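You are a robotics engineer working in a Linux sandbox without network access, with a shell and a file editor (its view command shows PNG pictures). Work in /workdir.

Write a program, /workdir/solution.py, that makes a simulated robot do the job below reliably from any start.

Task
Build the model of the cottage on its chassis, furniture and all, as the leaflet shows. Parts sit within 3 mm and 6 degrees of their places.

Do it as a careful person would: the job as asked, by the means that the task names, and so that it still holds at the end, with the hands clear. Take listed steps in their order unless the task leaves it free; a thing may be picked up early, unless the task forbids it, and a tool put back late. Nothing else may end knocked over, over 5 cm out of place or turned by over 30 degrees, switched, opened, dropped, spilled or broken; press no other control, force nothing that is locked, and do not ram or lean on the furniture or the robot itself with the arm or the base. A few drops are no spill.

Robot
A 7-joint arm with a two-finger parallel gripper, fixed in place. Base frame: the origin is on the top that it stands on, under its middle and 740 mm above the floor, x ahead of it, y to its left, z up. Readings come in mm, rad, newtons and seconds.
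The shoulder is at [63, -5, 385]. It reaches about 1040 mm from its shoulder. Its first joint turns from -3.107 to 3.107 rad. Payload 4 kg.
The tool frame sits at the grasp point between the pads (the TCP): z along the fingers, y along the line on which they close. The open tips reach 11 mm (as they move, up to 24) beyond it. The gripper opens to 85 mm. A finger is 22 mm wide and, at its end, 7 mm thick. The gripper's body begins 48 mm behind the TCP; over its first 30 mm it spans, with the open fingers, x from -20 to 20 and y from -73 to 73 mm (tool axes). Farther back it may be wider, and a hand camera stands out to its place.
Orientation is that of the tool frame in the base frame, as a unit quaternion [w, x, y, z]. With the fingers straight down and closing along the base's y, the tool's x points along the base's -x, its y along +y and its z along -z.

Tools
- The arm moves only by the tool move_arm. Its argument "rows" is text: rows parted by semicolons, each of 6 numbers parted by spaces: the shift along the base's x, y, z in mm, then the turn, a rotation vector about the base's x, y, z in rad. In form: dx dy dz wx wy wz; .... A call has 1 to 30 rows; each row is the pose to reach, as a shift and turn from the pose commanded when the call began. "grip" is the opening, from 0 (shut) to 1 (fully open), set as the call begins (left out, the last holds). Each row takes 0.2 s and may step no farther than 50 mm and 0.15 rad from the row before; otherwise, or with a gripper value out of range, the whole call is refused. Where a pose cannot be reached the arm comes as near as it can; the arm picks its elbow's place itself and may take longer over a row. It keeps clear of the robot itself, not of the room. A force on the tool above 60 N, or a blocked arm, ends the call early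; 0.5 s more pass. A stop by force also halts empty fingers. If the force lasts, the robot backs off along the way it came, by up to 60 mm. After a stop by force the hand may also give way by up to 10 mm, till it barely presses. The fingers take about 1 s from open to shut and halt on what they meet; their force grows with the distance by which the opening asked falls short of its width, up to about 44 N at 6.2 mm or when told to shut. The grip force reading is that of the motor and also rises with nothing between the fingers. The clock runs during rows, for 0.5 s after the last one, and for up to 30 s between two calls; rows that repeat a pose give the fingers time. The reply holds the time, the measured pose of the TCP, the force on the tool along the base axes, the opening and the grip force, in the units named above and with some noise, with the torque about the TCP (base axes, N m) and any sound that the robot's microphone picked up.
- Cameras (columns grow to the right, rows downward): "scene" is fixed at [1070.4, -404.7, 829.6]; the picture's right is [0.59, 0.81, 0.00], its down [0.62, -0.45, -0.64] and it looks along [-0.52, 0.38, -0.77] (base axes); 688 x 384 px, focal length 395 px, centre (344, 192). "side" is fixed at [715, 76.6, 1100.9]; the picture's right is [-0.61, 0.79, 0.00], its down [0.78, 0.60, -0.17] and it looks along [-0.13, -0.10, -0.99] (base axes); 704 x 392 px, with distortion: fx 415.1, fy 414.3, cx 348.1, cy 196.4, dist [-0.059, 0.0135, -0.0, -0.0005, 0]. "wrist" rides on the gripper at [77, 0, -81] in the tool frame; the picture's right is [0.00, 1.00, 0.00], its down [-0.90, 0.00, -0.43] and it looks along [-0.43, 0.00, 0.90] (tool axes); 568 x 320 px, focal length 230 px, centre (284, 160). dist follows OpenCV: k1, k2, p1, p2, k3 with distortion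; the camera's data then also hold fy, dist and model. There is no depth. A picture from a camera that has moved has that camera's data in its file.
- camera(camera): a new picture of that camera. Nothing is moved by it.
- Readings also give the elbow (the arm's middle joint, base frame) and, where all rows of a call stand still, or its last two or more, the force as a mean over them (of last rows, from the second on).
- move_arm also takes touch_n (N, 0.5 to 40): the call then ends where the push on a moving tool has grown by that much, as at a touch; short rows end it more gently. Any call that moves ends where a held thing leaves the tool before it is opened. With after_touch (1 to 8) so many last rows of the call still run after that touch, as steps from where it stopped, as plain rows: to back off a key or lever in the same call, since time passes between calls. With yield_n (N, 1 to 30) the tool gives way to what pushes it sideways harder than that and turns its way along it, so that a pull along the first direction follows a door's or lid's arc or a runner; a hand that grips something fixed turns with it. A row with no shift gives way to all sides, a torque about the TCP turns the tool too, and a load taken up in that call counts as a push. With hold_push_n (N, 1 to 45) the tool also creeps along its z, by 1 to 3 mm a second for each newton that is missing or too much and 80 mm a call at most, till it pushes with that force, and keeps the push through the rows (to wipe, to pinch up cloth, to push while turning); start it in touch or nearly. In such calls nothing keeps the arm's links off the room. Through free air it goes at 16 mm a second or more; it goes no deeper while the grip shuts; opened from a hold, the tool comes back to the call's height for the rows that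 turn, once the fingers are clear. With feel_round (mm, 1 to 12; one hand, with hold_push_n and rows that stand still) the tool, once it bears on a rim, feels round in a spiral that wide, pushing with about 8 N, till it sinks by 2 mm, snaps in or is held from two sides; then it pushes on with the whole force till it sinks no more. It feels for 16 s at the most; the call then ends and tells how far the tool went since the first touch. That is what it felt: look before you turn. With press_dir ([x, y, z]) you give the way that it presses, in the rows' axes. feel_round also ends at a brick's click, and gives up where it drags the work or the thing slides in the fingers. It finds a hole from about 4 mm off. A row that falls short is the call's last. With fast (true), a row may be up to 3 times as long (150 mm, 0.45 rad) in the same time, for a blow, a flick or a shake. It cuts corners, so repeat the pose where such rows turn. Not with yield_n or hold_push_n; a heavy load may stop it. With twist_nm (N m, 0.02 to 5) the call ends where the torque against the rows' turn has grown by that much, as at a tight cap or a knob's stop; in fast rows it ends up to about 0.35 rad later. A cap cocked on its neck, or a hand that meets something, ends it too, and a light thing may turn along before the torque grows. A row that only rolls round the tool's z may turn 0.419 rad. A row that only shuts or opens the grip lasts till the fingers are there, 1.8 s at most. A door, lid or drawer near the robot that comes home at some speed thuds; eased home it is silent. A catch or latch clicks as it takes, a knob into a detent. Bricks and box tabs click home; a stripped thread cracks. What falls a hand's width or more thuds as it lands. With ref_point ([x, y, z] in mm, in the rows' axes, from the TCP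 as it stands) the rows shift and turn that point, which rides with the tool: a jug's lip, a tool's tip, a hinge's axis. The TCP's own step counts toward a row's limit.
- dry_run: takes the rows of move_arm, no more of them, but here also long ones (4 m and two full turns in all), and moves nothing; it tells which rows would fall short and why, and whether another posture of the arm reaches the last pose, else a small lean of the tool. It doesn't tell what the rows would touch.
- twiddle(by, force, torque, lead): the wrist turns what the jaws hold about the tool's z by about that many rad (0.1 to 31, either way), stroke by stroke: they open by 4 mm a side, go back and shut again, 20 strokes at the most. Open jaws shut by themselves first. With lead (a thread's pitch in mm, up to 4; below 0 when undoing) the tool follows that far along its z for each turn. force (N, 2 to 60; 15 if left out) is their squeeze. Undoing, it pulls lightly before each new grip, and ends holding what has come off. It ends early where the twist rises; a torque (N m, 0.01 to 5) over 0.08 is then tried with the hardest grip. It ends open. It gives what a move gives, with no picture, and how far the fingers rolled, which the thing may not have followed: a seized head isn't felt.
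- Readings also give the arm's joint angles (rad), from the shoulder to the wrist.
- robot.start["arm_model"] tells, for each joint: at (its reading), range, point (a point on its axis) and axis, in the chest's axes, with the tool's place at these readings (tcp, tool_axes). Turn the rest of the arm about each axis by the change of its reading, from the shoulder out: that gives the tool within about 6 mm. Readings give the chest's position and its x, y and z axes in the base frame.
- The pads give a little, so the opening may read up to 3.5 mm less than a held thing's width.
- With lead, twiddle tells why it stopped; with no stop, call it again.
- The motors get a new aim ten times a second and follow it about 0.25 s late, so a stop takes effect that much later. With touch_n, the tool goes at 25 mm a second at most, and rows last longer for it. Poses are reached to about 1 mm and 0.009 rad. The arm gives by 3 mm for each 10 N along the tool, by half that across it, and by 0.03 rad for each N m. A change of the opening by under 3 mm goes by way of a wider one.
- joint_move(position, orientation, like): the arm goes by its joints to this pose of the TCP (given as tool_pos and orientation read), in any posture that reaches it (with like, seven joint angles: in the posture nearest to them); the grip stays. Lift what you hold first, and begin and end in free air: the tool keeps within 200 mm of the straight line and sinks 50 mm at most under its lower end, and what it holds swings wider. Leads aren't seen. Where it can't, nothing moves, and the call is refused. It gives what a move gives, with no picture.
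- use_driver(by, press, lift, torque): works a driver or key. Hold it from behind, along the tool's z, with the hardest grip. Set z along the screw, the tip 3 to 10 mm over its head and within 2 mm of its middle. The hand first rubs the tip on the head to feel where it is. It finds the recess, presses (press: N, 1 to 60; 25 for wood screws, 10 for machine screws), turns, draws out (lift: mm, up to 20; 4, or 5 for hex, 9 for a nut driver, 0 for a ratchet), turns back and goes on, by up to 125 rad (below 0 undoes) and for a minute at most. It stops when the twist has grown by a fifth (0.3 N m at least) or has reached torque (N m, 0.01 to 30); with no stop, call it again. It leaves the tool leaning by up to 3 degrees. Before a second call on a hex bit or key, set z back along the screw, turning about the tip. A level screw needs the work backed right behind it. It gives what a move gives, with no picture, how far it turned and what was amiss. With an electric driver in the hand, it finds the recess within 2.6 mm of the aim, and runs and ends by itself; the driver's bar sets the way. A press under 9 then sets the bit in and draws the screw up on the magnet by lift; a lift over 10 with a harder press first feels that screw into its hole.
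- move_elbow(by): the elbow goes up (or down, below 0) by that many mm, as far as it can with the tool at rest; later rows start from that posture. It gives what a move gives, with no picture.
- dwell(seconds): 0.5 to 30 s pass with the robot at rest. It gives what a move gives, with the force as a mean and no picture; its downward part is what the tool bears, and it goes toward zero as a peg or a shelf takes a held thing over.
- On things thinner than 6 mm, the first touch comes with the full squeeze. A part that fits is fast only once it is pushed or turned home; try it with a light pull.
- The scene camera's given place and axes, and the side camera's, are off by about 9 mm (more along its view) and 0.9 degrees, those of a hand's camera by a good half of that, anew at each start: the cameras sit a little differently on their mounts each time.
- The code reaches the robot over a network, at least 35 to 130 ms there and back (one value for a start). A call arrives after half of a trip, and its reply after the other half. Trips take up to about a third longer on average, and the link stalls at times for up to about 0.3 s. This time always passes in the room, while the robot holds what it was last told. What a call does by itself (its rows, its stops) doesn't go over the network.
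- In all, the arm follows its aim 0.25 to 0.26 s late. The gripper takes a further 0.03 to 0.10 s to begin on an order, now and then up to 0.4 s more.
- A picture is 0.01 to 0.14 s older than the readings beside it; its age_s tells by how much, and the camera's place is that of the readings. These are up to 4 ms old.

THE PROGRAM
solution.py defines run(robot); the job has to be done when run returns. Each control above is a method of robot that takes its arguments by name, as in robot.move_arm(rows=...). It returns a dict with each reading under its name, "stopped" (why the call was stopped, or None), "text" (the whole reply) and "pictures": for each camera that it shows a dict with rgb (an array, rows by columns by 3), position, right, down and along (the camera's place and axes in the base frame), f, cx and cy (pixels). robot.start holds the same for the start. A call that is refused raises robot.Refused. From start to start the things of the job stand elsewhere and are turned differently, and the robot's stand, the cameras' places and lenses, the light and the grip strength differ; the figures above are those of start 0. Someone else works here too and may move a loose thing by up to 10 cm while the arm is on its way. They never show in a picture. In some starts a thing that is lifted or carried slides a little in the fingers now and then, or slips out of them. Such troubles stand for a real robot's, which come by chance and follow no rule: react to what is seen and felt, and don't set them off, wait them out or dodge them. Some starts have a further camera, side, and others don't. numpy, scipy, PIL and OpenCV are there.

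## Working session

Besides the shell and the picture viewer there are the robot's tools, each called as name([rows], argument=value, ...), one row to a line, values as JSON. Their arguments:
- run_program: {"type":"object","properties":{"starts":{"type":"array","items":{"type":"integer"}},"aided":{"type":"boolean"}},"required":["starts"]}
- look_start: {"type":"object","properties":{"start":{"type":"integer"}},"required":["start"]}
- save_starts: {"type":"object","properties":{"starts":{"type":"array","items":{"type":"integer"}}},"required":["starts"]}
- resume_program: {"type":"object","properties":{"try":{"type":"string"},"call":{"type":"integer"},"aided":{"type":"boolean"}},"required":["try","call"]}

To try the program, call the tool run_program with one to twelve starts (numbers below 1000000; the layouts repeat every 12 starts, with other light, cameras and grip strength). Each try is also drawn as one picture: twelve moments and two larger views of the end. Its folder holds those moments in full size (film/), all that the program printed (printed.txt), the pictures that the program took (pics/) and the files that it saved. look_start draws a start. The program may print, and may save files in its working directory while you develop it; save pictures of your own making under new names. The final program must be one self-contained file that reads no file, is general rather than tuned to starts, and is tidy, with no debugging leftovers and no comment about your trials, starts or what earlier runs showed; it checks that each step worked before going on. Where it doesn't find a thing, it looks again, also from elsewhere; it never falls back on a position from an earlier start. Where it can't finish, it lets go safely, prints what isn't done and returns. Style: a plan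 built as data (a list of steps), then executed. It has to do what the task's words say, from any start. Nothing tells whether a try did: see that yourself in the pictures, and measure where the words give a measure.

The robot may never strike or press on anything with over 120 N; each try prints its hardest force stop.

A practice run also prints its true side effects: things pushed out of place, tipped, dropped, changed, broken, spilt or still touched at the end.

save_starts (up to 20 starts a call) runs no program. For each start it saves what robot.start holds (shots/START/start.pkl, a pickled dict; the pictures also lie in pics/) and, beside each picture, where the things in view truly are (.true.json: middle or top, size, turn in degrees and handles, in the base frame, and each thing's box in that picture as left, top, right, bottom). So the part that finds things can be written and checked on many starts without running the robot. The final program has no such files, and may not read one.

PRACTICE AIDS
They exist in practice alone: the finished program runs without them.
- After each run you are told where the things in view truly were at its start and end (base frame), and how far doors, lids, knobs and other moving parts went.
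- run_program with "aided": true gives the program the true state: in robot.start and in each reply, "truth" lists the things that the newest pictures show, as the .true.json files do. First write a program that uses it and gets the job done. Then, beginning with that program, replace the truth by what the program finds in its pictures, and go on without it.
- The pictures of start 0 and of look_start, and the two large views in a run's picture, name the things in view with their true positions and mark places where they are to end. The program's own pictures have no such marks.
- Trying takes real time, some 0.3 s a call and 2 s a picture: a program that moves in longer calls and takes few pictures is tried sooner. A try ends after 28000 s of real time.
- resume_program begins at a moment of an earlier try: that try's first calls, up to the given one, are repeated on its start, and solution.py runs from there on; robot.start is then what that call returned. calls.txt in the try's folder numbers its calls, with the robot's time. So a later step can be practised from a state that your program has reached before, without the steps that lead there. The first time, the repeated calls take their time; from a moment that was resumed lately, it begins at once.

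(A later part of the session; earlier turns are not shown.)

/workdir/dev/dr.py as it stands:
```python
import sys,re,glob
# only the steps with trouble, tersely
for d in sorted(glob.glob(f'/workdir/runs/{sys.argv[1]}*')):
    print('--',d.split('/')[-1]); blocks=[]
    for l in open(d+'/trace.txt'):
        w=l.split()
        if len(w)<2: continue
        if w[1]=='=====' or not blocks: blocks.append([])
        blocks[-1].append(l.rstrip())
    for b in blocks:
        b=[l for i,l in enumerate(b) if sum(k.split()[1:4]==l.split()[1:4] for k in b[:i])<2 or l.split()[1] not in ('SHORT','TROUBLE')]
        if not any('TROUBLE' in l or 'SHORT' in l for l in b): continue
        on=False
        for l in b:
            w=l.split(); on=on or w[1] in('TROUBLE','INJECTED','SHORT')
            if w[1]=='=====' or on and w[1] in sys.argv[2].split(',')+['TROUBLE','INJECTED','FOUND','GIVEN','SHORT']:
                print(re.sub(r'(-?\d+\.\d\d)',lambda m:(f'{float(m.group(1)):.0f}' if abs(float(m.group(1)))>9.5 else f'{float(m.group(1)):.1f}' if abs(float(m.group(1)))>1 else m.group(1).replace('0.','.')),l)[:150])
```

run_program(starts=[168,169,170,171,172,173,174,175,176,177,178,179], aided=true)

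```text
start 168: the program ran to its end; ended at 1096 s after 556 calls; force stops 0; side effects: none; picture: runs/023_start168/film.png
truly, at the start (base frame, mm): model chassis middle [465.0, -106.0, 23.0], turned 136.0 degrees; long wall middle [650.0, -383.0, 48.0], turned 144.0 degrees; notched wall middle [682.0, -338.0, 48.0], turned 144.0 degrees; end wall middle [760.0, -328.0, 48.0], turned 144.0 degrees; entrance wall middle [668.0, -260.0, 48.0], turned 144.0 degrees; partition wall middle [793.0, -283.0, 44.0], turned 144.0 degrees; porch railing middle [701.0, -216.0, 28.0], turned 144.0 degrees; outset window middle [430.0, 138.0, 19.0], turned -44.0 degrees; model bed middle [703.0, -65.0, 18.0], turned 121.0 degrees; model kitchen middle [647.0, 17.0, 18.0], turned 160.0 degrees; model sofa middle [519.0, 58.0, 17.0], turned -173.0 degrees; porch post middle [354.0, 161.0, 47.0], turned 125.0 degrees; porch post middle [318.0, 136.0, 47.0], turned 125.0 degrees; porch post middle [328.0, 197.0, 47.0], turned 125.0 degrees; porch post middle [292.0, 172.0, 47.0], turned 125.0 degrees; main roof middle [221.0, 60.0, 27.0], turned 143.0 degrees
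truly, at the end (base frame, mm): model chassis middle [465.0, -106.0, 23.0], turned 136.0 degrees; long wall middle [436.0, -157.0, 75.0], turned -44.0 degrees; notched wall middle [504.0, -88.0, 75.0], turned 136.0 degrees; end wall middle [536.0, -186.0, 75.0], turned 46.0 degrees; entrance wall middle [404.0, -58.0, 75.0], turned -134.0 degrees; partition wall middle [487.0, -139.0, 71.0], turned -134.0 degrees; porch railing middle [361.0, -16.0, 55.0], turned -134.0 degrees; outset window middle [497.0, -74.0, 95.0], turned 136.0 degrees; model bed middle [512.0, -163.0, 54.0], turned 136.0 degrees; model kitchen middle [473.0, -96.0, 54.0], turned 136.0 degrees; model sofa middle [410.0, -106.0, 53.0], turned 136.0 degrees; porch post middle [393.0, 17.0, 75.0], turned 136.0 degrees; porch post middle [423.0, -12.0, 75.0], turned 136.0 degrees; porch post middle [329.0, -49.0, 75.0], turned 46.0 degrees; main roof middle [469.0, -122.0, 135.0], turned 136.0 degrees; porch roof middle [377.0, -30.0, 122.0], turned -44.0 degrees
bed: it slipped from the fingers; trying again
end wall: it slipped from the fingers; trying again
post 1: it slipped from the fingers; trying again

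start 169: the program ran to its end; ended at 1231 s after 609 calls; force stops 0; side effects: none; picture: runs/023_start169/film.png
truly, at the start (base frame, mm): model chassis middle [448.0, -129.0, 23.0], turned 136.0 degrees; long wall middle [627.0, -379.0, 48.0], turned 137.0 degrees; notched wall middle [664.0, -339.0, 48.0], turned 137.0 degrees; end wall middle [743.0, -337.0, 48.0], turned 137.0 degrees; entrance wall middle [660.0, -260.0, 48.0], turned 137.0 degrees; partition wall middle [781.0, -297.0, 44.0], turned 137.0 degrees; porch railing middle [697.0, -219.0, 28.0], turned 137.0 degrees; outset window middle [527.0, 101.0, 19.0], turned 68.0 degrees; model bed middle [842.0, -196.0, 18.0], turned 49.0 degrees; model kitchen middle [731.0, -112.0, 18.0], turned 86.0 degrees; model sofa middle [494.0, 148.0, 17.0], turned 69.0 degrees; porch post middle [331.0, 161.0, 47.0], turned 141.0 degrees; porch post middle [304.0, 127.0, 47.0], turned 141.0 degrees; porch post middle [297.0, 189.0, 47.0], turned 141.0 degrees; porch post middle [270.0, 155.0, 47.0], turned 141.0 degrees; main roof middle [190.0, 95.0, 27.0], turned 137.0 degrees
truly, at the end (base frame, mm): model chassis middle [448.0, -129.0, 23.0], turned 136.0 degrees; long wall middle [420.0, -180.0, 75.0], turned -44.0 degrees; notched wall middle [487.0, -110.0, 75.0], turned 136.0 degrees; end wall middle [519.0, -209.0, 75.0], turned 46.0 degrees; entrance wall middle [386.0, -81.0, 75.0], turned -134.0 degrees; partition wall middle [471.0, -162.0, 71.0], turned -134.0 degrees; porch railing middle [343.0, -40.0, 55.0], turned 46.0 degrees; outset window middle [481.0, -95.0, 95.0], turned 136.0 degrees; model bed middle [495.0, -186.0, 54.0], turned 136.0 degrees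; model kitchen middle [456.0, -119.0, 54.0], turned 136.0 degrees; model sofa middle [393.0, -129.0, 53.0], turned 135.0 degrees; porch post middle [311.0, -73.0, 75.0], turned 136.0 degrees; porch post middle [375.0, -7.0, 75.0], turned 136.0 degrees; porch post middle [342.0, -102.0, 75.0], turned 136.0 degrees; porch post middle [406.0, -36.0, 75.0], turned 136.0 degrees; main roof middle [452.0, -144.0, 135.0], turned 136.0 degrees
kitchen: it slipped from the fingers; trying again
railing: it slipped from the fingers; trying again
window: it slipped from the fingers; trying again

start 170: the program ran to its end; ended at 1328 s after 659 calls; force stops 0; side effects: none; picture: runs/023_start170/film.png
truly, at the start (base frame, mm): model chassis middle [435.0, -80.0, 23.0], turned 137.0 degrees; long wall middle [675.0, -372.0, 48.0], turned 130.0 degrees; notched wall middle [717.0, -336.0, 48.0], turned 130.0 degrees; end wall middle [796.0, -344.0, 48.0], turned 130.0 degrees; entrance wall middle [722.0, -257.0, 48.0], turned 130.0 degrees; partition wall middle [838.0, -308.0, 44.0], turned 130.0 degrees; porch railing middle [764.0, -221.0, 28.0], turned 130.0 degrees; outset window middle [473.0, 129.0, 19.0], turned -16.0 degrees; model bed middle [646.0, -54.0, 18.0], turned 83.0 degrees; model kitchen middle [608.0, 64.0, 18.0], turned -75.0 degrees; model sofa middle [494.0, 45.0, 17.0], turned 17.0 degrees; porch post middle [374.0, 169.0, 47.0], turned 118.0 degrees; porch post middle [335.0, 148.0, 47.0], turned 118.0 degrees; porch post middle [353.0, 208.0, 47.0], turned 118.0 degrees; porch post middle [314.0, 187.0, 47.0], turned 118.0 degrees; main roof middle [202.0, 100.0, 27.0], turned 139.0 degrees
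truly, at the end (base frame, mm): model chassis middle [434.0, -81.0, 23.0], turned 137.0 degrees; long wall middle [407.0, -132.0, 75.0], turned -43.0 degrees; notched wall middle [473.0, -62.0, 75.0], turned 137.0 degrees; end wall middle [507.0, -160.0, 75.0], turned 47.0 degrees; entrance wall middle [372.0, -34.0, 75.0], turned -133.0 degrees; partition wall middle [457.0, -113.0, 71.0], turned -133.0 degrees; porch railing middle [329.0, 7.0, 55.0], turned 47.0 degrees; outset window middle [466.0, -48.0, 95.0], turned 137.0 degrees; model bed middle [483.0, -137.0, 54.0], turned 138.0 degrees; model kitchen middle [442.0, -71.0, 54.0], turned 137.0 degrees; model sofa middle [380.0, -82.0, 53.0], turned 137.0 degrees; porch post middle [360.0, 40.0, 75.0], turned 136.0 degrees; porch post middle [391.0, 12.0, 75.0], turned 137.0 degrees; porch post middle [297.0, -27.0, 75.0], turned 47.0 degrees; porch post middle [328.0, -56.0, 75.0], turned 46.0 degrees; main roof middle [440.0, -98.0, 135.0], turned 137.0 degrees
sofa: it slipped from the fingers; trying again
post 2: the way down to its place is not clear; trying again
post 3: it slipped from the fingers; trying again
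chimney: it slipped from the fingers; trying again

start 171: the program ran to its end; ended at 2503 s after 936 calls; force stops 0; side effects: mc back on the floor; picture: runs/023_start171/film.png
truly, at the start (base frame, mm): model chassis middle [307.0, -317.0, 23.0], turned 90.0 degrees; long wall middle [225.0, -639.0, 48.0], turned 92.0 degrees; notched wall middle [280.0, -637.0, 48.0], turned 92.0 degrees; end wall middle [337.0, -691.0, 48.0], turned 92.0 degrees; entrance wall middle [333.0, -577.0, 48.0], turned 92.0 degrees; partition wall middle [392.0, -689.0, 44.0], turned 92.0 degrees; porch railing middle [388.0, -575.0, 28.0], turned 92.0 degrees; outset window middle [449.0, -271.0, 19.0], turned -154.0 degrees; model bed middle [475.0, -543.0, 18.0], turned -85.0 degrees; model kitchen middle [171.0, -370.0, 18.0], turned 85.0 degrees; model sofa middle [488.0, -82.0, 17.0], turned -117.0 degrees; porch post middle [399.0, -93.0, 47.0], turned 90.0 degrees; porch post middle [355.0, -93.0, 47.0], turned 90.0 degrees; porch post middle [399.0, -49.0, 47.0], turned 90.0 degrees; porch post middle [355.0, -49.0, 47.0], turned 90.0 degrees; main roof middle [233.0, 3.0, 27.0], turned 92.0 degrees
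truly, at the end (base frame, mm): model chassis middle [307.0, -317.0, 23.0], turned 90.0 degrees; long wall middle [1119.0, -286.0, -737.0], turned -8.0 degrees; notched wall middle [349.0, -332.0, 75.0], turned 90.0 degrees; end wall middle [299.0, -424.0, 75.0], turned 0.0 degrees; entrance wall middle [299.0, -240.0, 75.0], turned 180.0 degrees; partition wall middle [299.0, -356.0, 71.0], turned -180.0 degrees; porch railing middle [299.0, -180.0, 55.0], turned -180.0 degrees; outset window middle [356.0, -317.0, 94.0], turned 90.0 degrees; model bed middle [299.0, -391.0, 54.0], turned 90.0 degrees; model kitchen middle [319.0, -316.0, 54.0], turned 90.0 degrees; model sofa middle [269.0, -278.0, 53.0], turned 90.0 degrees; porch post middle [345.0, -180.0, 75.0], turned 91.0 degrees; porch post middle [345.0, -222.0, 75.0], turned 90.0 degrees; porch post middle [253.0, -180.0, 75.0], turned 90.0 degrees; porch post middle [253.0, -222.0, 75.0], turned 90.0 degrees; main roof middle [302.0, -333.0, 135.0], turned 90.0 degrees
partition: it slipped from the fingers; trying again
long wall: it slipped from the fingers; trying again
long wall: the fingers did not close on it; trying again
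long wall: the fingers did not close on it; trying again
long wall: the fingers did not close on it; trying again
long wall: the long wall is nowhere to be seen; trying again
GIVEN UP long wall
post 4: it slipped from the fingers; trying again

start 172: the program ran to its end; ended at 1288 s after 617 calls; force stops 0; side effects: none; picture: runs/023_start172/film.png
truly, at the start (base frame, mm): model chassis middle [298.0, 364.0, 23.0], turned 96.0 degrees; long wall middle [312.0, 44.0, 48.0], turned 95.0 degrees; notched wall middle [367.0, 49.0, 48.0], turned 95.0 degrees; end wall middle [426.0, -3.0, 48.0], turned 95.0 degrees; entrance wall middle [417.0, 111.0, 48.0], turned 95.0 degrees; partition wall middle [481.0, 2.0, 44.0], turned 95.0 degrees; porch railing middle [472.0, 115.0, 28.0], turned 95.0 degrees; outset window middle [444.0, 416.0, 19.0], turned 60.0 degrees; model bed middle [448.0, 245.0, 18.0], turned 156.0 degrees; model kitchen middle [515.0, 412.0, 18.0], turned 98.0 degrees; model sofa middle [447.0, 344.0, 17.0], turned -146.0 degrees; porch post middle [459.0, 621.0, 47.0], turned 101.0 degrees; porch post middle [416.0, 613.0, 47.0], turned 101.0 degrees; porch post middle [451.0, 664.0, 47.0], turned 101.0 degrees; porch post middle [408.0, 656.0, 47.0], turned 101.0 degrees; main roof middle [292.0, 687.0, 27.0], turned 97.0 degrees
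truly, at the end (base frame, mm): model chassis middle [297.0, 363.0, 23.0], turned 96.0 degrees; long wall middle [242.0, 342.0, 75.0], turned -84.0 degrees; notched wall middle [339.0, 352.0, 75.0], turned 96.0 degrees; end wall middle [300.0, 256.0, 75.0], turned 6.0 degrees; entrance wall middle [281.0, 439.0, 75.0], turned -174.0 degrees; partition wall middle [293.0, 324.0, 71.0], turned -174.0 degrees; porch railing middle [275.0, 499.0, 55.0], turned -174.0 degrees; outset window middle [343.0, 368.0, 95.0], turned 96.0 degrees; model bed middle [297.0, 288.0, 54.0], turned 96.0 degrees; model kitchen middle [310.0, 365.0, 54.0], turned 96.0 degrees; model sofa middle [256.0, 398.0, 53.0], turned 96.0 degrees; porch post middle [321.0, 503.0, 75.0], turned 96.0 degrees; porch post middle [326.0, 461.0, 75.0], turned 96.0 degrees; porch post middle [230.0, 494.0, 75.0], turned 96.0 degrees; porch post middle [234.0, 451.0, 75.0], turned -84.0 degrees; main roof middle [290.0, 349.0, 135.0], turned 96.0 degrees
partition: it slipped from the fingers; trying again
railing: it slipped from the fingers; trying again
main roof: it slipped from the fingers; trying again

start 173: the program ran to its end; ended at 1296 s after 577 calls; force stops 0; side effects: mc sofa on the floor; picture: runs/023_start173/film.png
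truly, at the start (base frame, mm): model chassis middle [318.0, 356.0, 23.0], turned 90.0 degrees; long wall middle [302.0, -24.0, 48.0], turned 114.0 degrees; notched wall middle [352.0, -1.0, 48.0], turned 114.0 degrees; end wall middle [426.0, -31.0, 48.0], turned 114.0 degrees; entrance wall middle [379.0, 73.0, 48.0], turned 114.0 degrees; partition wall middle [476.0, -8.0, 44.0], turned 114.0 degrees; porch railing middle [429.0, 96.0, 28.0], turned 114.0 degrees; outset window middle [502.0, 405.0, 19.0], turned 4.0 degrees; model bed middle [480.0, 509.0, 18.0], turned -162.0 degrees; model kitchen middle [494.0, 343.0, 18.0], turned 99.0 degrees; model sofa middle [486.0, 776.0, 17.0], turned 111.0 degrees; porch post middle [467.0, 571.0, 47.0], turned 87.0 degrees; porch post middle [423.0, 574.0, 47.0], turned 87.0 degrees; porch post middle [470.0, 615.0, 47.0], turned 87.0 degrees; porch post middle [426.0, 618.0, 47.0], turned 87.0 degrees; main roof middle [228.0, 696.0, 27.0], turned 89.0 degrees
truly, at the end (base frame, mm): model chassis middle [318.0, 356.0, 23.0], turned 90.0 degrees; long wall middle [262.0, 341.0, 75.0], turned -90.0 degrees; notched wall middle [359.0, 341.0, 75.0], turned 90.0 degrees; end wall middle [311.0, 249.0, 75.0], turned 0.0 degrees; entrance wall middle [310.0, 433.0, 75.0], turned -180.0 degrees; partition wall middle [310.0, 317.0, 71.0], turned -180.0 degrees; porch railing middle [309.0, 493.0, 55.0], turned -179.0 degrees; outset window middle [364.0, 356.0, 95.0], turned 90.0 degrees; model bed middle [310.0, 282.0, 54.0], turned 90.0 degrees; model kitchen middle [331.0, 357.0, 54.0], turned 90.0 degrees; model sofa middle [924.0, 768.0, -730.0], turned -134.0 degrees; porch post middle [355.0, 493.0, 75.0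], turned 90.0 degrees; porch post middle [356.0, 451.0, 75.0], turned 90.0 degrees; porch post middle [264.0, 493.0, 75.0], turned 90.0 degrees; porch post middle [264.0, 451.0, 75.0], turned 0.0 degrees; main roof middle [311.0, 342.0, 135.0], turned 90.0 degrees
sofa: it slipped from the fingers; trying again
GIVEN UP sofa
entrance wall: it slipped from the fingers; trying again
railing: it slipped from the fingers; trying again

start 174: the program ran to its end; ended at 1215 s after 604 calls; force stops 0; side effects: none; picture: runs/023_start174/film.png
truly, at the start (base frame, mm): model chassis middle [467.0, -92.0, 23.0], turned 146.0 degrees; long wall middle [593.0, -420.0, 48.0], turned 132.0 degrees; notched wall middle [634.0, -383.0, 48.0], turned 132.0 degrees; end wall middle [713.0, -389.0, 48.0], turned 132.0 degrees; entrance wall middle [637.0, -304.0, 48.0], turned 132.0 degrees; partition wall middle [754.0, -353.0, 44.0], turned 132.0 degrees; porch railing middle [678.0, -267.0, 28.0], turned 132.0 degrees; outset window middle [637.0, -4.0, 19.0], turned -25.0 degrees; model bed middle [444.0, 198.0, 18.0], turned -121.0 degrees; model kitchen middle [717.0, -100.0, 18.0], turned 73.0 degrees; model sofa middle [592.0, 56.0, 17.0], turned -94.0 degrees; porch post middle [378.0, 165.0, 47.0], turned 146.0 degrees; porch post middle [354.0, 128.0, 47.0], turned 146.0 degrees; porch post middle [342.0, 189.0, 47.0], turned 146.0 degrees; porch post middle [317.0, 153.0, 47.0], turned 146.0 degrees; main roof middle [218.0, 91.0, 27.0], turned 139.0 degrees
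truly, at the end (base frame, mm): model chassis middle [467.0, -92.0, 23.0], turned 146.0 degrees; long wall middle [448.0, -147.0, 75.0], turned -34.0 degrees; notched wall middle [502.0, -68.0, 75.0], turned 146.0 degrees; end wall middle [551.0, -159.0, 75.0], turned 56.0 degrees; entrance wall middle [399.0, -56.0, 75.0], turned -124.0 degrees; partition wall middle [495.0, -121.0, 71.0], turned -124.0 degrees; porch railing middle [349.0, -22.0, 55.0], turned -124.0 degrees; outset window middle [493.0, -54.0, 95.0], turned 146.0 degrees; model bed middle [524.0, -140.0, 54.0], turned 146.0 degrees; model kitchen middle [474.0, -81.0, 54.0], turned 146.0 degrees; model sofa middle [413.0, -102.0, 53.0], turned 146.0 degrees; porch post middle [324.0, -60.0, 75.0], turned 146.0 degrees; porch post middle [375.0, 16.0, 75.0], turned 146.0 degrees; porch post middle [359.0, -84.0, 75.0], turned 56.0 degrees; porch post middle [410.0, -8.0, 75.0], turned 146.0 degrees; main roof middle [475.0, -108.0, 135.0], turned 146.0 degrees
sofa: it slipped from the fingers; trying again
end wall: it slipped from the fingers; trying again
railing: it slipped from the fingers; trying again

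start 175: the program ran to its end; ended at 1247 s after 601 calls; force stops 0; side effects: none; picture: runs/023_start175/film.png
truly, at the start (base frame, mm): model chassis middle [237.0, -388.0, 23.0], turned 97.0 degrees; long wall middle [190.0, -726.0, 48.0], turned 102.0 degrees; notched wall middle [244.0, -714.0, 48.0], turned 102.0 degrees; end wall middle [310.0, -758.0, 48.0], turned 102.0 degrees; entrance wall middle [285.0, -647.0, 48.0], turned 102.0 degrees; partition wall middle [363.0, -746.0, 44.0], turned 102.0 degrees; porch railing middle [339.0, -635.0, 28.0], turned 102.0 degrees; outset window middle [484.0, -201.0, 19.0], turned 102.0 degrees; model bed middle [461.0, -484.0, 18.0], turned -90.0 degrees; model kitchen middle [409.0, -408.0, 18.0], turned 64.0 degrees; model sofa middle [410.0, -261.0, 17.0], turned -101.0 degrees; porch post middle [360.0, -176.0, 47.0], turned 83.0 degrees; porch post middle [316.0, -170.0, 47.0], turned 83.0 degrees; porch post middle [365.0, -132.0, 47.0], turned 83.0 degrees; porch post middle [322.0, -126.0, 47.0], turned 83.0 degrees; main roof middle [202.0, -35.0, 27.0], turned 86.0 degrees
truly, at the end (base frame, mm): model chassis middle [236.0, -387.0, 23.0], turned 97.0 degrees; long wall middle [183.0, -409.0, 75.0], turned -83.0 degrees; notched wall middle [278.0, -398.0, 75.0], turned 97.0 degrees; end wall middle [241.0, -495.0, 75.0], turned 7.0 degrees; entrance wall middle [220.0, -312.0, 75.0], turned -173.0 degrees; partition wall middle [233.0, -427.0, 71.0], turned -173.0 degrees; porch railing middle [212.0, -252.0, 55.0], turned -173.0 degrees; outset window middle [282.0, -383.0, 95.0], turned 97.0 degrees; model bed middle [237.0, -462.0, 54.0], turned 97.0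 degrees; model kitchen middle [249.0, -385.0, 54.0], turned 96.0 degrees; model sofa middle [194.0, -353.0, 53.0], turned 97.0 degrees; porch post middle [259.0, -247.0, 75.0], turned 97.0 degrees; porch post middle [263.0, -289.0, 75.0], turned 96.0 degrees; porch post middle [167.0, -257.0, 75.0], turned 6.0 degrees; porch post middle [172.0, -299.0, 75.0], turned 6.0 degrees; main roof middle [230.0, -403.0, 135.0], turned 97.0 degrees
kitchen: the fingers did not close on it; trying again
notched wall: it slipped from the fingers; trying again
railing: it slipped from the fingers; trying again
steps: it slipped from the fingers; trying again

start 176: the program ran to its end; ended at 1209 s after 617 calls; force stops 0; side effects: none; picture: runs/023_start176/film.png
truly, at the start (base frame, mm): model chassis middle [235.0, -392.0, 23.0], turned 89.0 degrees; long wall middle [157.0, -715.0, 48.0], turned 80.0 degrees; notched wall middle [211.0, -725.0, 48.0], turned 80.0 degrees; end wall middle [256.0, -790.0, 48.0], turned 80.0 degrees; entrance wall middle [275.0, -678.0, 48.0], turned 80.0 degrees; partition wall middle [310.0, -799.0, 44.0], turned 80.0 degrees; porch railing middle [329.0, -687.0, 28.0], turned 80.0 degrees; outset window middle [390.0, -286.0, 19.0], turned -47.0 degrees; model bed middle [434.0, -454.0, 18.0], turned 124.0 degrees; model kitchen middle [388.0, -545.0, 18.0], turned -168.0 degrees; model sofa middle [303.0, -190.0, 17.0], turned 5.0 degrees; porch post middle [418.0, -166.0, 47.0], turned 91.0 degrees; porch post middle [374.0, -167.0, 47.0], turned 91.0 degrees; porch post middle [417.0, -122.0, 47.0], turned 91.0 degrees; porch post middle [373.0, -123.0, 47.0], turned 91.0 degrees; main roof middle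 [227.0, -57.0, 27.0], turned 96.0 degrees
truly, at the end (base frame, mm): model chassis middle [235.0, -392.0, 23.0], turned 89.0 degrees; long wall middle [179.0, -407.0, 75.0], turned -91.0 degrees; notched wall middle [275.0, -408.0, 75.0], turned 89.0 degrees; end wall middle [226.0, -499.0, 75.0], turned -1.0 degrees; entrance wall middle [228.0, -315.0, 75.0], turned 180.0 degrees; partition wall middle [227.0, -431.0, 71.0], turned 179.0 degrees; porch railing middle [229.0, -255.0, 55.0], turned 179.0 degrees; outset window middle [281.0, -392.0, 95.0], turned 89.0 degrees; model bed middle [226.0, -466.0, 54.0], turned 89.0 degrees; model kitchen middle [248.0, -391.0, 54.0], turned 89.0 degrees; model sofa middle [198.0, -353.0, 53.0], turned 89.0 degrees; porch post middle [275.0, -256.0, 75.0], turned 89.0 degrees; porch post middle [275.0, -298.0, 75.0], turned 89.0 degrees; porch post middle [183.0, -255.0, 75.0], turned 89.0 degrees; porch post middle [183.0, -297.0, 75.0], turned -1.0 degrees; main roof middle [227.0, -406.0, 135.0], turned 90.0 degrees
entrance wall: it slipped from the fingers; trying again
entrance wall: the arm was held up on its way; trying again
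partition: it slipped from the fingers; trying again
chimney: it slipped from the fingers; trying again

start 177: the program ran to its end; ended at 2199 s after 951 calls; force stops 0; side effects: none; picture: runs/023_start177/film.png
truly, at the start (base frame, mm): model chassis middle [218.0, -367.0, 23.0], turned 93.0 degrees; long wall middle [170.0, -713.0, 48.0], turned 100.0 degrees; notched wall middle [224.0, -703.0, 48.0], turned 100.0 degrees; end wall middle [288.0, -750.0, 48.0], turned 100.0 degrees; entrance wall middle [269.0, -638.0, 48.0], turned 100.0 degrees; partition wall middle [343.0, -741.0, 44.0], turned 100.0 degrees; porch railing middle [323.0, -628.0, 28.0], turned 100.0 degrees; outset window middle [367.0, -368.0, 19.0], turned -71.0 degrees; model bed middle [362.0, -445.0, 18.0], turned -174.0 degrees; model kitchen middle [437.0, -706.0, 18.0], turned -1.0 degrees; model sofa middle [438.0, -410.0, 17.0], turned -31.0 degrees; porch post middle [404.0, -189.0, 47.0], turned 108.0 degrees; porch post middle [362.0, -203.0, 47.0], turned 108.0 degrees; porch post middle [391.0, -147.0, 47.0], turned 108.0 degrees; porch post middle [349.0, -161.0, 47.0], turned 108.0 degrees; main roof middle [202.0, -34.0, 27.0], turned 81.0 degrees
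truly, at the end (base frame, mm): model chassis middle [217.0, -367.0, 23.0], turned 93.0 degrees; long wall middle [162.0, -385.0, 75.0], turned -87.0 degrees; notched wall middle [258.0, -380.0, 75.0], turned 93.0 degrees; end wall middle [215.0, -474.0, 75.0], turned 3.0 degrees; entrance wall middle [205.0, -291.0, 75.0], turned -177.0 degrees; partition wall middle [211.0, -407.0, 71.0], turned -176.0 degrees; porch railing middle [202.0, -231.0, 55.0], turned -177.0 degrees; outset window middle [262.0, -365.0, 95.0], turned 93.0 degrees; model bed middle [213.0, -441.0, 54.0], turned 93.0 degrees; model kitchen middle [230.0, -365.0, 54.0], turned 93.0 degrees; model sofa middle [177.0, -330.0, 53.0], turned 93.0 degrees; porch post middle [248.0, -228.0, 75.0], turned 93.0 degrees; porch post middle [250.0, -270.0, 75.0], turned 93.0 degrees; porch post middle [156.0, -233.0, 75.0], turned 93.0 degrees; porch post middle [158.0, -275.0, 75.0], turned 3.0 degrees; main roof middle [210.0, -382.0, 135.0], turned 93.0 degrees
bed: it slipped from the fingers; trying again
end wall: it does not go into its place; trying again
long wall: it slipped from the fingers; trying again
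long wall: the arm was held up on its way; trying again
post 3: it slipped from the fingers; trying again
chimney: it slipped from the fingers; trying again

start 178: the program ran to its end; ended at 2178 s after 874 calls; force stops 0; side effects: mc back on the floor; picture: runs/023_start178/film.png
truly, at the start (base frame, mm): model chassis middle [267.0, -322.0, 23.0], turned 87.0 degrees; long wall middle [219.0, -637.0, 48.0], turned 85.0 degrees; notched wall middle [273.0, -641.0, 48.0], turned 85.0 degrees; end wall middle [324.0, -703.0, 48.0], turned 85.0 degrees; entrance wall middle [333.0, -589.0, 48.0], turned 85.0 degrees; partition wall middle [379.0, -707.0, 44.0], turned 85.0 degrees; porch railing middle [388.0, -593.0, 28.0], turned 85.0 degrees; outset window middle [430.0, -483.0, 19.0], turned 180.0 degrees; model bed middle [482.0, -735.0, 18.0], turned -169.0 degrees; model kitchen middle [486.0, -176.0, 18.0], turned -172.0 degrees; model sofa middle [518.0, -311.0, 17.0], turned -73.0 degrees; porch post middle [474.0, -98.0, 47.0], turned 83.0 degrees; porch post middle [431.0, -93.0, 47.0], turned 83.0 degrees; porch post middle [479.0, -54.0, 47.0], turned 83.0 degrees; porch post middle [436.0, -49.0, 47.0], turned 83.0 degrees; main roof middle [227.0, -1.0, 27.0], turned 118.0 degrees
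truly, at the end (base frame, mm): model chassis middle [264.0, -321.0, 23.0], turned 88.0 degrees; long wall middle [1040.0, -50.0, -737.0], turned 1.0 degrees; notched wall middle [303.0, -338.0, 75.0], turned 88.0 degrees; end wall middle [251.0, -428.0, 75.0], turned -2.0 degrees; entrance wall middle [259.0, -244.0, 75.0], turned 178.0 degrees; partition wall middle [254.0, -360.0, 71.0], turned 178.0 degrees; porch railing middle [261.0, -184.0, 55.0], turned 178.0 degrees; outset window middle [310.0, -323.0, 95.0], turned 88.0 degrees; model bed middle [253.0, -395.0, 54.0], turned 88.0 degrees; model kitchen middle [276.0, -321.0, 54.0], turned 87.0 degrees; model sofa middle [227.0, -281.0, 53.0], turned 88.0 degrees; porch post middle [307.0, -186.0, 75.0], turned 88.0 degrees; porch post middle [305.0, -228.0, 75.0], turned 87.0 degrees; porch post middle [215.0, -182.0, 75.0], turned -2.0 degrees; porch post middle [213.0, -224.0, 75.0], turned -3.0 degrees; main roof middle [256.0, -336.0, 135.0], turned 88.0 degrees
sofa: it slipped from the fingers; trying again
long wall: it slipped from the fingers; trying again
long wall: the fingers did not close on it; trying again
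long wall: the fingers did not close on it; trying again
long wall: the long wall is nowhere to be seen; trying again
GIVEN UP long wall
porch roof: it slipped from the fingers; trying again

start 179: the program ran to its end; ended at 2434 s after 971 calls; force stops 0; side effects: none; picture: runs/023_start179/film.png
truly, at the start (base frame, mm): model chassis middle [312.0, -345.0, 23.0], turned 90.0 degrees; long wall middle [252.0, -636.0, 48.0], turned 83.0 degrees; notched wall middle [307.0, -643.0, 48.0], turned 83.0 degrees; end wall middle [354.0, -706.0, 48.0], turned 83.0 degrees; entrance wall middle [369.0, -593.0, 48.0], turned 83.0 degrees; partition wall middle [409.0, -713.0, 44.0], turned 83.0 degrees; porch railing middle [423.0, -600.0, 28.0], turned 83.0 degrees; outset window middle [183.0, -217.0, 19.0], turned -152.0 degrees; model bed middle [456.0, -464.0, 18.0], turned 112.0 degrees; model kitchen middle [474.0, -315.0, 18.0], turned 38.0 degrees; model sofa middle [471.0, -202.0, 17.0], turned 41.0 degrees; porch post middle [418.0, -71.0, 47.0], turned 73.0 degrees; porch post middle [376.0, -58.0, 47.0], turned 73.0 degrees; porch post middle [431.0, -29.0, 47.0], turned 73.0 degrees; porch post middle [389.0, -16.0, 47.0], turned 73.0 degrees; main roof middle [238.0, -51.0, 27.0], turned 80.0 degrees
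truly, at the end (base frame, mm): model chassis middle [312.0, -345.0, 23.0], turned 90.0 degrees; long wall middle [254.0, -360.0, 75.0], turned -90.0 degrees; notched wall middle [352.0, -360.0, 75.0], turned 90.0 degrees; end wall middle [304.0, -452.0, 75.0], turned 0.0 degrees; entrance wall middle [304.0, -268.0, 75.0], turned -180.0 degrees; partition wall middle [304.0, -384.0, 71.0], turned -180.0 degrees; porch railing middle [304.0, -208.0, 55.0], turned 0.0 degrees; outset window middle [358.0, -346.0, 95.0], turned 90.0 degrees; model bed middle [304.0, -419.0, 54.0], turned 90.0 degrees; model kitchen middle [324.0, -344.0, 54.0], turned 90.0 degrees; model sofa middle [274.0, -306.0, 53.0], turned 90.0 degrees; porch post middle [350.0, -208.0, 75.0], turned 90.0 degrees; porch post middle [350.0, -250.0, 75.0], turned 90.0 degrees; porch post middle [258.0, -208.0, 75.0], turned 0.0 degrees; porch post middle [258.0, -250.0, 75.0], turned 90.0 degrees; main roof middle [300.0, -359.0, 135.0], turned 91.0 degrees
sofa: it slipped from the fingers; trying again
sofa: the fingers did not close on it; trying again
post 1: it slipped from the fingers; trying again
post 2: it slipped from the fingers; trying again
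post 2: it slipped from the fingers; trying again
steps: it does not sit in its place; trying again
steps: the steps is nowhere to be seen; trying again
GIVEN UP steps
```

```bash
cd /workdir && python dev/dr.py 023_start171 best,plan,grip,put,shove,sits,pushed,dragged; python dev/dr.py 023_start178 best,plan,grip,put,shove,sits,pushed,dragged;  python dev/dr.py 023_start173 best,plan,grip,put,shove,sits,pushed,dragged; python dev/dr.py 023_start179 best,plan,grip,put,shove,sits,pushed,dragged,down,push; tail -qn1 runs/023*/trace.txt; cat dev/ev.py
```

```text
-- 023_start171
#161 ===== partition 330 61
#172 INJECTED 2
#172 TROUBLE it slipped from the fingers
#194 best .38 .79 [393 -690 44] 9
#194 FOUND [393 -690 44] .55 [-.00 .00 .00 .00 -.00 -.00] true [-.60 -.20 .00 -.40 1.00]
#194 plan 10 10 6 .00 [.00 .00 15] False 1.00
#200 grip [-.12 -.11 -.12 .12 -.04 -.28] 6.0 6
#216 sits [.81 .58 .61 .51 .85] 104 [.16 -.07 .03 .01 -.09 -.11] True 2 true [-.20 .40 .00 -.30 .00]
#238 ===== long wall 524 98
#247 INJECTED 19
#247 TROUBLE it slipped from the fingers
#269 best .11 .66 [129 -422 47] 9
#269 best .11 .66 [129 -422 47] 9
#269 FOUND [128 -421 38] 5.3 [-.40 -3.4 1.0 -5.3 .31 .13] true [70 -10 28 14 90]
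#269 plan .00 .00 6 .00 [.00 .00 15] False 1.00
#275 grip [-.23 -.16 -.20 .16 .00 -.11] .00 6
#326 best .10 .79 [199 -431 67] 9
#326 FOUND [199 -431 67] 90 [.00 -.00 -.00 .00 .00 -.00] true [-.60 -.10 -.70 -.00 90]
#326 TROUBLE the fingers did not close on it
#326 plan 2.4 45 78 .00 [.00 .00 15] True .00
#335 grip [.40 .26 -.35 .04 .09 .14] 78 78
#339 put [-.43 .12 .83 .08 -.14 .09] True
#342 plan 30 60 6 .00 [.00 .00 15] True 1.00
#368 best .10 .45 [412 -307 53] 9
#376 best .09 .44 [382 -352 43] 12
#397 best .33 .48 [136 -265 48] 9
#416 best .33 .48 [136 -265 48] 9
#435 best .54 .40 [294 6.0 43] 9
#435 FOUND [294 6.7 43] 176 [-.00 .00 .00 .00 .00 -.00] true [53 -339 32 -2.4 .00]
#435 plan 30 60 6.0 .00 [.00 .00 15] True .00
#440 plan 30 60 6.0 .00 [.00 .00 15] True .00
#447 grip [-.13 -.13 -.61 .20 .21 -.12] .40 6.0
#470 best .30 .32 [317 -17 54] 9
#476 best .30 .32 [317 -17 54] 12
#495 best .08 .66 [359 -250 18] 9
#495 FOUND [359 -250 18] 84 [.21 -5.6 .47 -6.4 -.15 -2.1] true [-12 -82 57 -.30 .00]
#495 TROUBLE the fingers did not close on it
#495 shove True [385 -242 46] .00 [12 16 .00]
#501 dragged [11 15 -6.6] [-2.8 -3.1 7.2] None
#524 best .12 .56 [383 -293 53] 9
#524 best .12 .56 [383 -293 53] 9
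#524 FOUND [383 -293 53] 175 [.22 3.7 -1.7 4.7 -.09 -.15] true [-36 -39 22 -.20 .00]
#524 plan 30 60 6.0 .00 [.00 .00 15] True .00
#531 grip [.57 .02 -.05 -.21 -.00 -.01] .00 6.0
#556 best -.01 .52 [387 -334 42] 9
#556 best -.01 .52 [387 -334 42] 9
#556 FOUND [387 -334 42] 171 [.00 .00 .00 -.00 .00 -.00] true [-40 2.2 33 -.30 .00]
#556 shove False [370 -450 71] 15 [21 102 .00]
#561 pushed [21 102 .22] None
#587 best .14 .42 [378 -419 61] 9
#593 best .14 .42 [378 -419 61] 12
#612 best .43 .49 [300 10 36] 9
#612 FOUND [300 10 36] 171 [.00 -.00 .00 .00 .00 -.00] true [47 -342 39 -2.5 .00]
#612 plan 31 60 6.0 .00 [.00 .00 15] True .00
#636 best .35 .29 [317 7.8 53] 9
#642 best .35 .29 [317 7.8 53] 12
#663 best .35 .29 [317 7.8 53] 9
#676 best .35 .29 [317 7.8 53] 6
#695 best .35 .29 [317 7.8 53] 9
#695 best .35 .29 [317 7.8 53] 0
#699 best .35 .29 [317 7.8 53] 2
#699 TROUBLE the long wall is nowhere to be seen
#699 GIVEN UP long wall
#785 ===== post 4 2187 1080
#801 INJECTED 5
#801 TROUBLE it slipped from the fingers
#826 best .31 .79 [345 -222 75] 9
#826 FOUND [345 -222 75] .29 [-.00 -.00 .00 -.00 .00 -.00] true [.10 -.10 .30 .40 .00]
-- 023_start178
#69 ===== sofa 159 52
#78 INJECTED 7
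#78 TROUBLE it slipped from the fingers
#100 best .57 .64 [446 -313 10] 9
#100 FOUND [446 -313 10] 89 [-.02 .35 -.09 -.54 -.05 .33] true [-.30 -.00 -.30 -.10 90]
#100 plan 45 45 46 .00 [.00 .00 15] True 1.00
#107 grip [.07 .30 -.41 -.24 -.03 -.06] 46 46
#111 put [-.23 .14 .44 .15 -.05 -.12] True
#114 plan .00 .00 20 .00 [.00 .00 15] False 1.00
#123 grip [-.21 -.39 -.14 .00 .00 -.15] 20 20
#143 sits [.72 .50 .34] 157 [.55 -.13 -.54 -.22 -.55 -.15] True 2 true [.60 -.60 .90 -.20 .00]
#281 ===== long wall 611 99
#291 INJECTED 8
#291 TROUBLE it slipped from the fingers
#313 best .39 .78 [252 -537 21] 9
#313 FOUND [252 -537 21] 92 [-.16 -1.3 .07 -2.2 .05 -.05] true [-.30 -.80 1.2 -.70 90]
#313 plan 30 60 78 .00 [.00 .00 15] True .00
#320 grip [-.07 .25 .37 -.14 .11 .11] 78 78
#325 put [-.02 -.07 .22 -.25 -.05 -.08] True
#328 plan 30 60 6 .00 [.00 .00 15] True 1.00
#350 best 0 0 [510 -200 95] 6
#356 best .11 .13 [364 -264 50] 9
#375 best .30 .36 [232 -627 20] 9
#375 FOUND [232 -627 20] 90 [-.29 1.2 .35 -.11 -.17 .24] true [184 32 141 -26 90]
#375 plan 30 60 78 .00 [.00 .00 15] True .00
#382 grip [-5.5 -.66 -6.2 .22 -.54 .14] .00 78
#408 best .34 .32 [185 -323 54] 9
#414 best .56 .39 [427 -746 12] 12
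#414 FOUND [420 -744 19] 104 [.00 .00 .00 -.00 .00 -.00] true [8.0 -2.4 -4.8 -.00 73]
#414 TROUBLE the fingers did not close on it
#414 plan 47 45 78 .00 [.00 .00 15] True .00
#424 SHORT stopped in row 1: the held thing left the tool; the commanded pose is now the measured one
#424 grip [-2.3 1.9 -3.0 -.03 -.28 .05] .00 78
#447 best .60 .71 [440 -755 3.0] 8
#447 FOUND [440 -755 3.0] 90 [.19 -.05 -.13 -.04 .12 .26] true [.80 -.50 -.00 -.10 90]
#447 TROUBLE the fingers did not close on it
#447 plan 45 45 78 .00 [.00 .00 15] True .00
#455 grip [.31 -.24 -.30 -.05 -.01 -.04] 78 78
#461 put [-.50 .64 -.28 -.08 .01 -.18] True
#464 plan 40 50 6 .00 [.00 .00 15] True 1.00
#486 best 0 0 [510 -275 95] 6
#492 best .06 .33 [350 -306 45] 9
#511 best .29 .33 [189 -310 57] 9
#532 best .29 .33 [189 -310 57] 9
#553 best .32 .46 [181 -268 64] 9
#571 best .32 .46 [181 -268 64] 9
#590 best .32 .46 [181 -268 64] 9
#590 TROUBLE the long wall is nowhere to be seen
#590 GIVEN UP long wall
#726 ===== porch roof 1914 634
#760 INJECTED 14
#760 TROUBLE it slipped from the fingers
#782 best .65 .68 [370 -112 24] 9
#782 FOUND [370 -112 24] 12 [-.59 -2.0 1.5 -6.1 .13 -1.3] true -
#782 plan 8.0 10 55 .00 [.00 .00 15] False 1.00
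#785 plan 8.0 10 55 .00 [.00 .00 15] False 1.00
#792 grip [.66 .26 -.40 .08 -.08 .10] 55 55
#807 sits [.67 .66 .69] 196 [.72 -.27 .83 .42 -.16 .26] True 2 true -
-- 023_start173
#44 ===== sofa 116 43
#55 INJECTED 7
#55 TROUBLE it slipped from the fingers
#73 best .13 .26 [497 701 29] 7
#73 best .13 .26 [497 701 29] 7
#92 best .13 .26 [497 701 29] 9
#107 best .13 .26 [497 701 29] 6
#120 best .13 .26 [497 701 29] 6
#125 best -.09 .58 [126 944 30] 2
#125 FOUND [123 940 27] 93 [.00 .00 -.00 .00 -.00 .00] true [379 -535 -7.9 -7.6 .00]
#125 TROUBLE there is no way to take hold of it
#170 ===== sofa 494 317
#176 TROUBLE there is no way to take hold of it
#176 GIVEN UP sofa
#176 ===== entrance wall 504 475
#193 INJECTED 2
#193 TROUBLE it slipped from the fingers
#215 best .25 .77 [310 433 74] 9
#215 FOUND [310 433 74] .16 [.00 .00 .00 -.00 .00 .00] true [.50 .40 1.00 -.30 .00]
#310 ===== railing 795 521
#321 INJECTED 1
#321 TROUBLE it slipped from the fingers
#343 best .25 .68 [429 96 27] 9
#343 FOUND [429 96 27] .23 [.00 .00 .00 .00 -.00 .00] true [.40 .20 1.00 -.40 .00]
#343 plan .23 .00 6 .00 [.00 .00 15] False 1.00
#351 grip [-.50 .09 .03 -.28 .05 .17] 5.4 6
#368 sits [.70 .69 .31] 112 [-.02 -.86 -.43 -1.3 .54 .69] True 2 true [-.10 .20 .00 .60 .00]
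-- 023_start179
#48 ===== sofa 121 45
#58 INJECTED 9
#58 TROUBLE it slipped from the fingers
#80 best .03 .40 [385 -343 34] 9
#87 best .59 .80 [442 -247 10] 12
#87 FOUND [442 -247 10] 89 [.11 -.34 -.14 -.57 -.02 -.24] true [.20 -.20 .40 .00 90]
#87 plan 45 45 46 .00 [.00 .00 15] True 1.00
#95 grip [-.08 .12 -.56 -.16 -.15 -.08] .00 46
#124 best .61 .79 [500 -202 9.5] 9
#124 FOUND [500 -202 9.5] 89 [.15 -.49 .03 -.66 -.13 -.18] true [.70 .50 .50 .60 90]
#124 TROUBLE the fingers did not close on it
#124 plan 45 45 46 .00 [.00 .00 15] True 1.00
#131 grip [-.58 .14 -.07 .20 .10 -.01] 46 46
#137 put [-.59 .58 .35 -.11 -.03 .24] True
#140 plan .00 .00 20 .00 [.00 .00 15] False 1.00
#149 grip [.26 -.41 -.34 -.11 -.20 .10] 20 20
#159 down [.13 -.25 8.9 -.08 .04 -.10] True
#160 push [-.32 .36 -.09 -.97 .12 -.26] chest axes: [[1.0, 0.0, .0001], [0.0, 1.0, -.0001], [-.0001, .0001, 1.0]]
#168 sits [.68 .44 .34] 178 [-.01 -.03 .08 -.18 -.28 -.11] True 2 true [-.10 .10 .90 -.00 .00]
#353 ===== post 1 778 159
#362 INJECTED 7
#362 TROUBLE it slipped from the fingers
#384 best .70 .78 [344 -134 4.0] 9
#384 FOUND [344 -134 3.8] 90 [-1.4 -.00 -.31 .21 .19 -6.1] true [-.40 .60 1.2 1.8 90]
#384 plan .00 .00 10 .00 [.00 .00 15] True .00
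#392 grip [.17 -.38 .55 .03 -.16 .17] 10 10
#397 put [-.04 -.09 .05 .09 .06 .06] True
#400 plan 30 60 10 .00 [.00 .00 15] True 1.00
#410 grip [.58 .44 -.44 -.21 .16 -.06] 10 10
#415 put [.55 .44 -.30 -.13 .15 .13] True
#418 plan .00 .00 10 .00 [.00 .00 15] False 1.00
#426 grip [.08 -.32 .05 -.20 .11 .18] 10 10
#435 down [-.57 -.60 8.5 -.16 .11 .06] True
#436 push [-.87 -.44 -2.5 .16 -.86 -.75] chest axes: [[1.0, 0.0, .0001], [0.0, 1.0, 0.0], [-.0001, 0.0, 1.0]]
#442 sits [.67 .67 .54] 110 [-.48 .13 -.69 .22 -.16 -.05] True 2 true [-.60 .40 .00 -.10 180]
#442 ===== post 2 982 201
#452 INJECTED 6
#452 TROUBLE it slipped from the fingers
#474 best .27 .47 [304 -214 68] 9
#474 best .27 .47 [304 -214 68] 9
#474 FOUND [304 -214 68] 88 [.00 .00 -.00 .00 .00 -.00] true [-46 5.8 6.9 -1.00 180]
#474 shove True [307 -222 99] 12 [186 -75 .00]
#479 dragged [23 -9.1 -19] [.10 -.80 -.70] None
#502 best .22 .49 [298 -277 111] 9
#502 best .22 .49 [298 -277 111] 9
#502 FOUND [309 -277 111] 92 [.00 .00 .00 .00 .00 .00] true [-51 69 -36 12 180]
#502 TROUBLE there is no way to take hold of it
#571 ===== post 2 1312 363
#643 INJECTED 1
#643 TROUBLE it slipped from the fingers
#667 best .63 .80 [402 -109 4.3] 9
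#667 FOUND [403 -109 4.2] 90 [.20 .65 -.08 -.18 .07 3.0] true [-.50 .40 .80 31 90]
#667 plan .00 .00 10 .00 [.00 .00 15] True .00
#675 grip [-.44 -.20 .75 -.04 -.11 .06] 10 10
#680 put [-.26 .07 -.36 -.05 .13 .10] True
#683 plan 30 60 10 .00 [.00 .00 15] True 1.00
#691 grip [.02 .24 .46 .03 -.14 .13] 10 10
#697 put [-.08 -.91 .63 -.09 .08 -.08] True
#700 plan .00 .00 10 .00 [.00 .00 15] False 1.00
#707 grip [-.03 -.31 .55 -.04 -.16 -.05] 10 10
#716 down [.47 -.17 .10 .01 -.16 .15] True
#717 push [-.31 .01 .10 -.07 -.24 .15]
#723 sits [.77 .75 .63] 92 [-.46 -.01 -.43 -.19 .41 -.13] True 2 true [-.00 -.00 .00 -.00 .00]
#768 ===== steps 1822 559
#794 TROUBLE it does not sit in its place
#815 best .35 .29 [374 -229 25] 8
#815 best .35 .29 [374 -229 25] 8
#834 best .35 .29 [374 -229 25] 9
#848 best .35 .29 [374 -229 25] 6
#868 best .35 .29 [374 -229 25] 9
#885 best .35 .29 [374 -229 25] 7
#899 best .35 .29 [374 -229 25] 6
#918 best .35 .29 [374 -229 25] 9
#931 best .35 .29 [374 -229 25] 6
#946 best .35 .29 [374 -229 25] 6
#946 TROUBLE the steps is nowhere to be seen
#946 GIVEN UP steps
#556 END 0 1095.70 178.65
#609 END 0 1230.90 193.04
#659 END 0 1327.70 213.18
#936 END 0 2503.00 1114.55
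#617 END 0 1288.20 257.43
#577 END 0 1295.60 582.34
#604 END 0 1214.70 198.77
#601 END 0 1247.00 207.58
#617 END 0 1209.20 194.96
#951 END 0 2198.60 443.43
#874 END 0 2178.20 677.83
#971 END 0 2433.80 831.07
import sys,re,glob
import numpy as np
def vecs(l): return [np.array(x.split(),float) for x in re.findall(r'\[([-\d. ]+)\]',l)]
for d in sorted(glob.glob(f'/workdir/runs/{sys.argv[1]}*')):
    print('--',d.split('/')[-1]); step=''; last=None; out=[]
    for l in open(d+'/trace.txt'):
        w=l.split()
        if len(w)<2: continue
        if w[1]=='=====': step=' '.join(w[2:-1]); last=None
        elif w[1]=='hold' and 'true [' in l:
            t=vecs(l)[-1]
            if (np.abs(t[:3]).max()>3 or t[4]>2) and (last is None or np.abs(t-last).max()>1.5): out.append(f'{w[0]} {step} true {t.round(0).astype(int)}'); last=t
        elif w[1]=='sight' and float(l.split('[')[0].split()[-3])<0.4 and int(l.split('[')[0].split()[-2])>=30: out.append(f'{w[0]} {step} lost {" ".join(l.split("[")[0].split()[2:])}')
        elif w[1] in('TROUBLE','SHORT'): out.append(f'{w[0]} {step} '+' '.join(w[2:]).split('chest')[0][:110])
    print('; '.join(out[:int(sys.argv[2])]))
```

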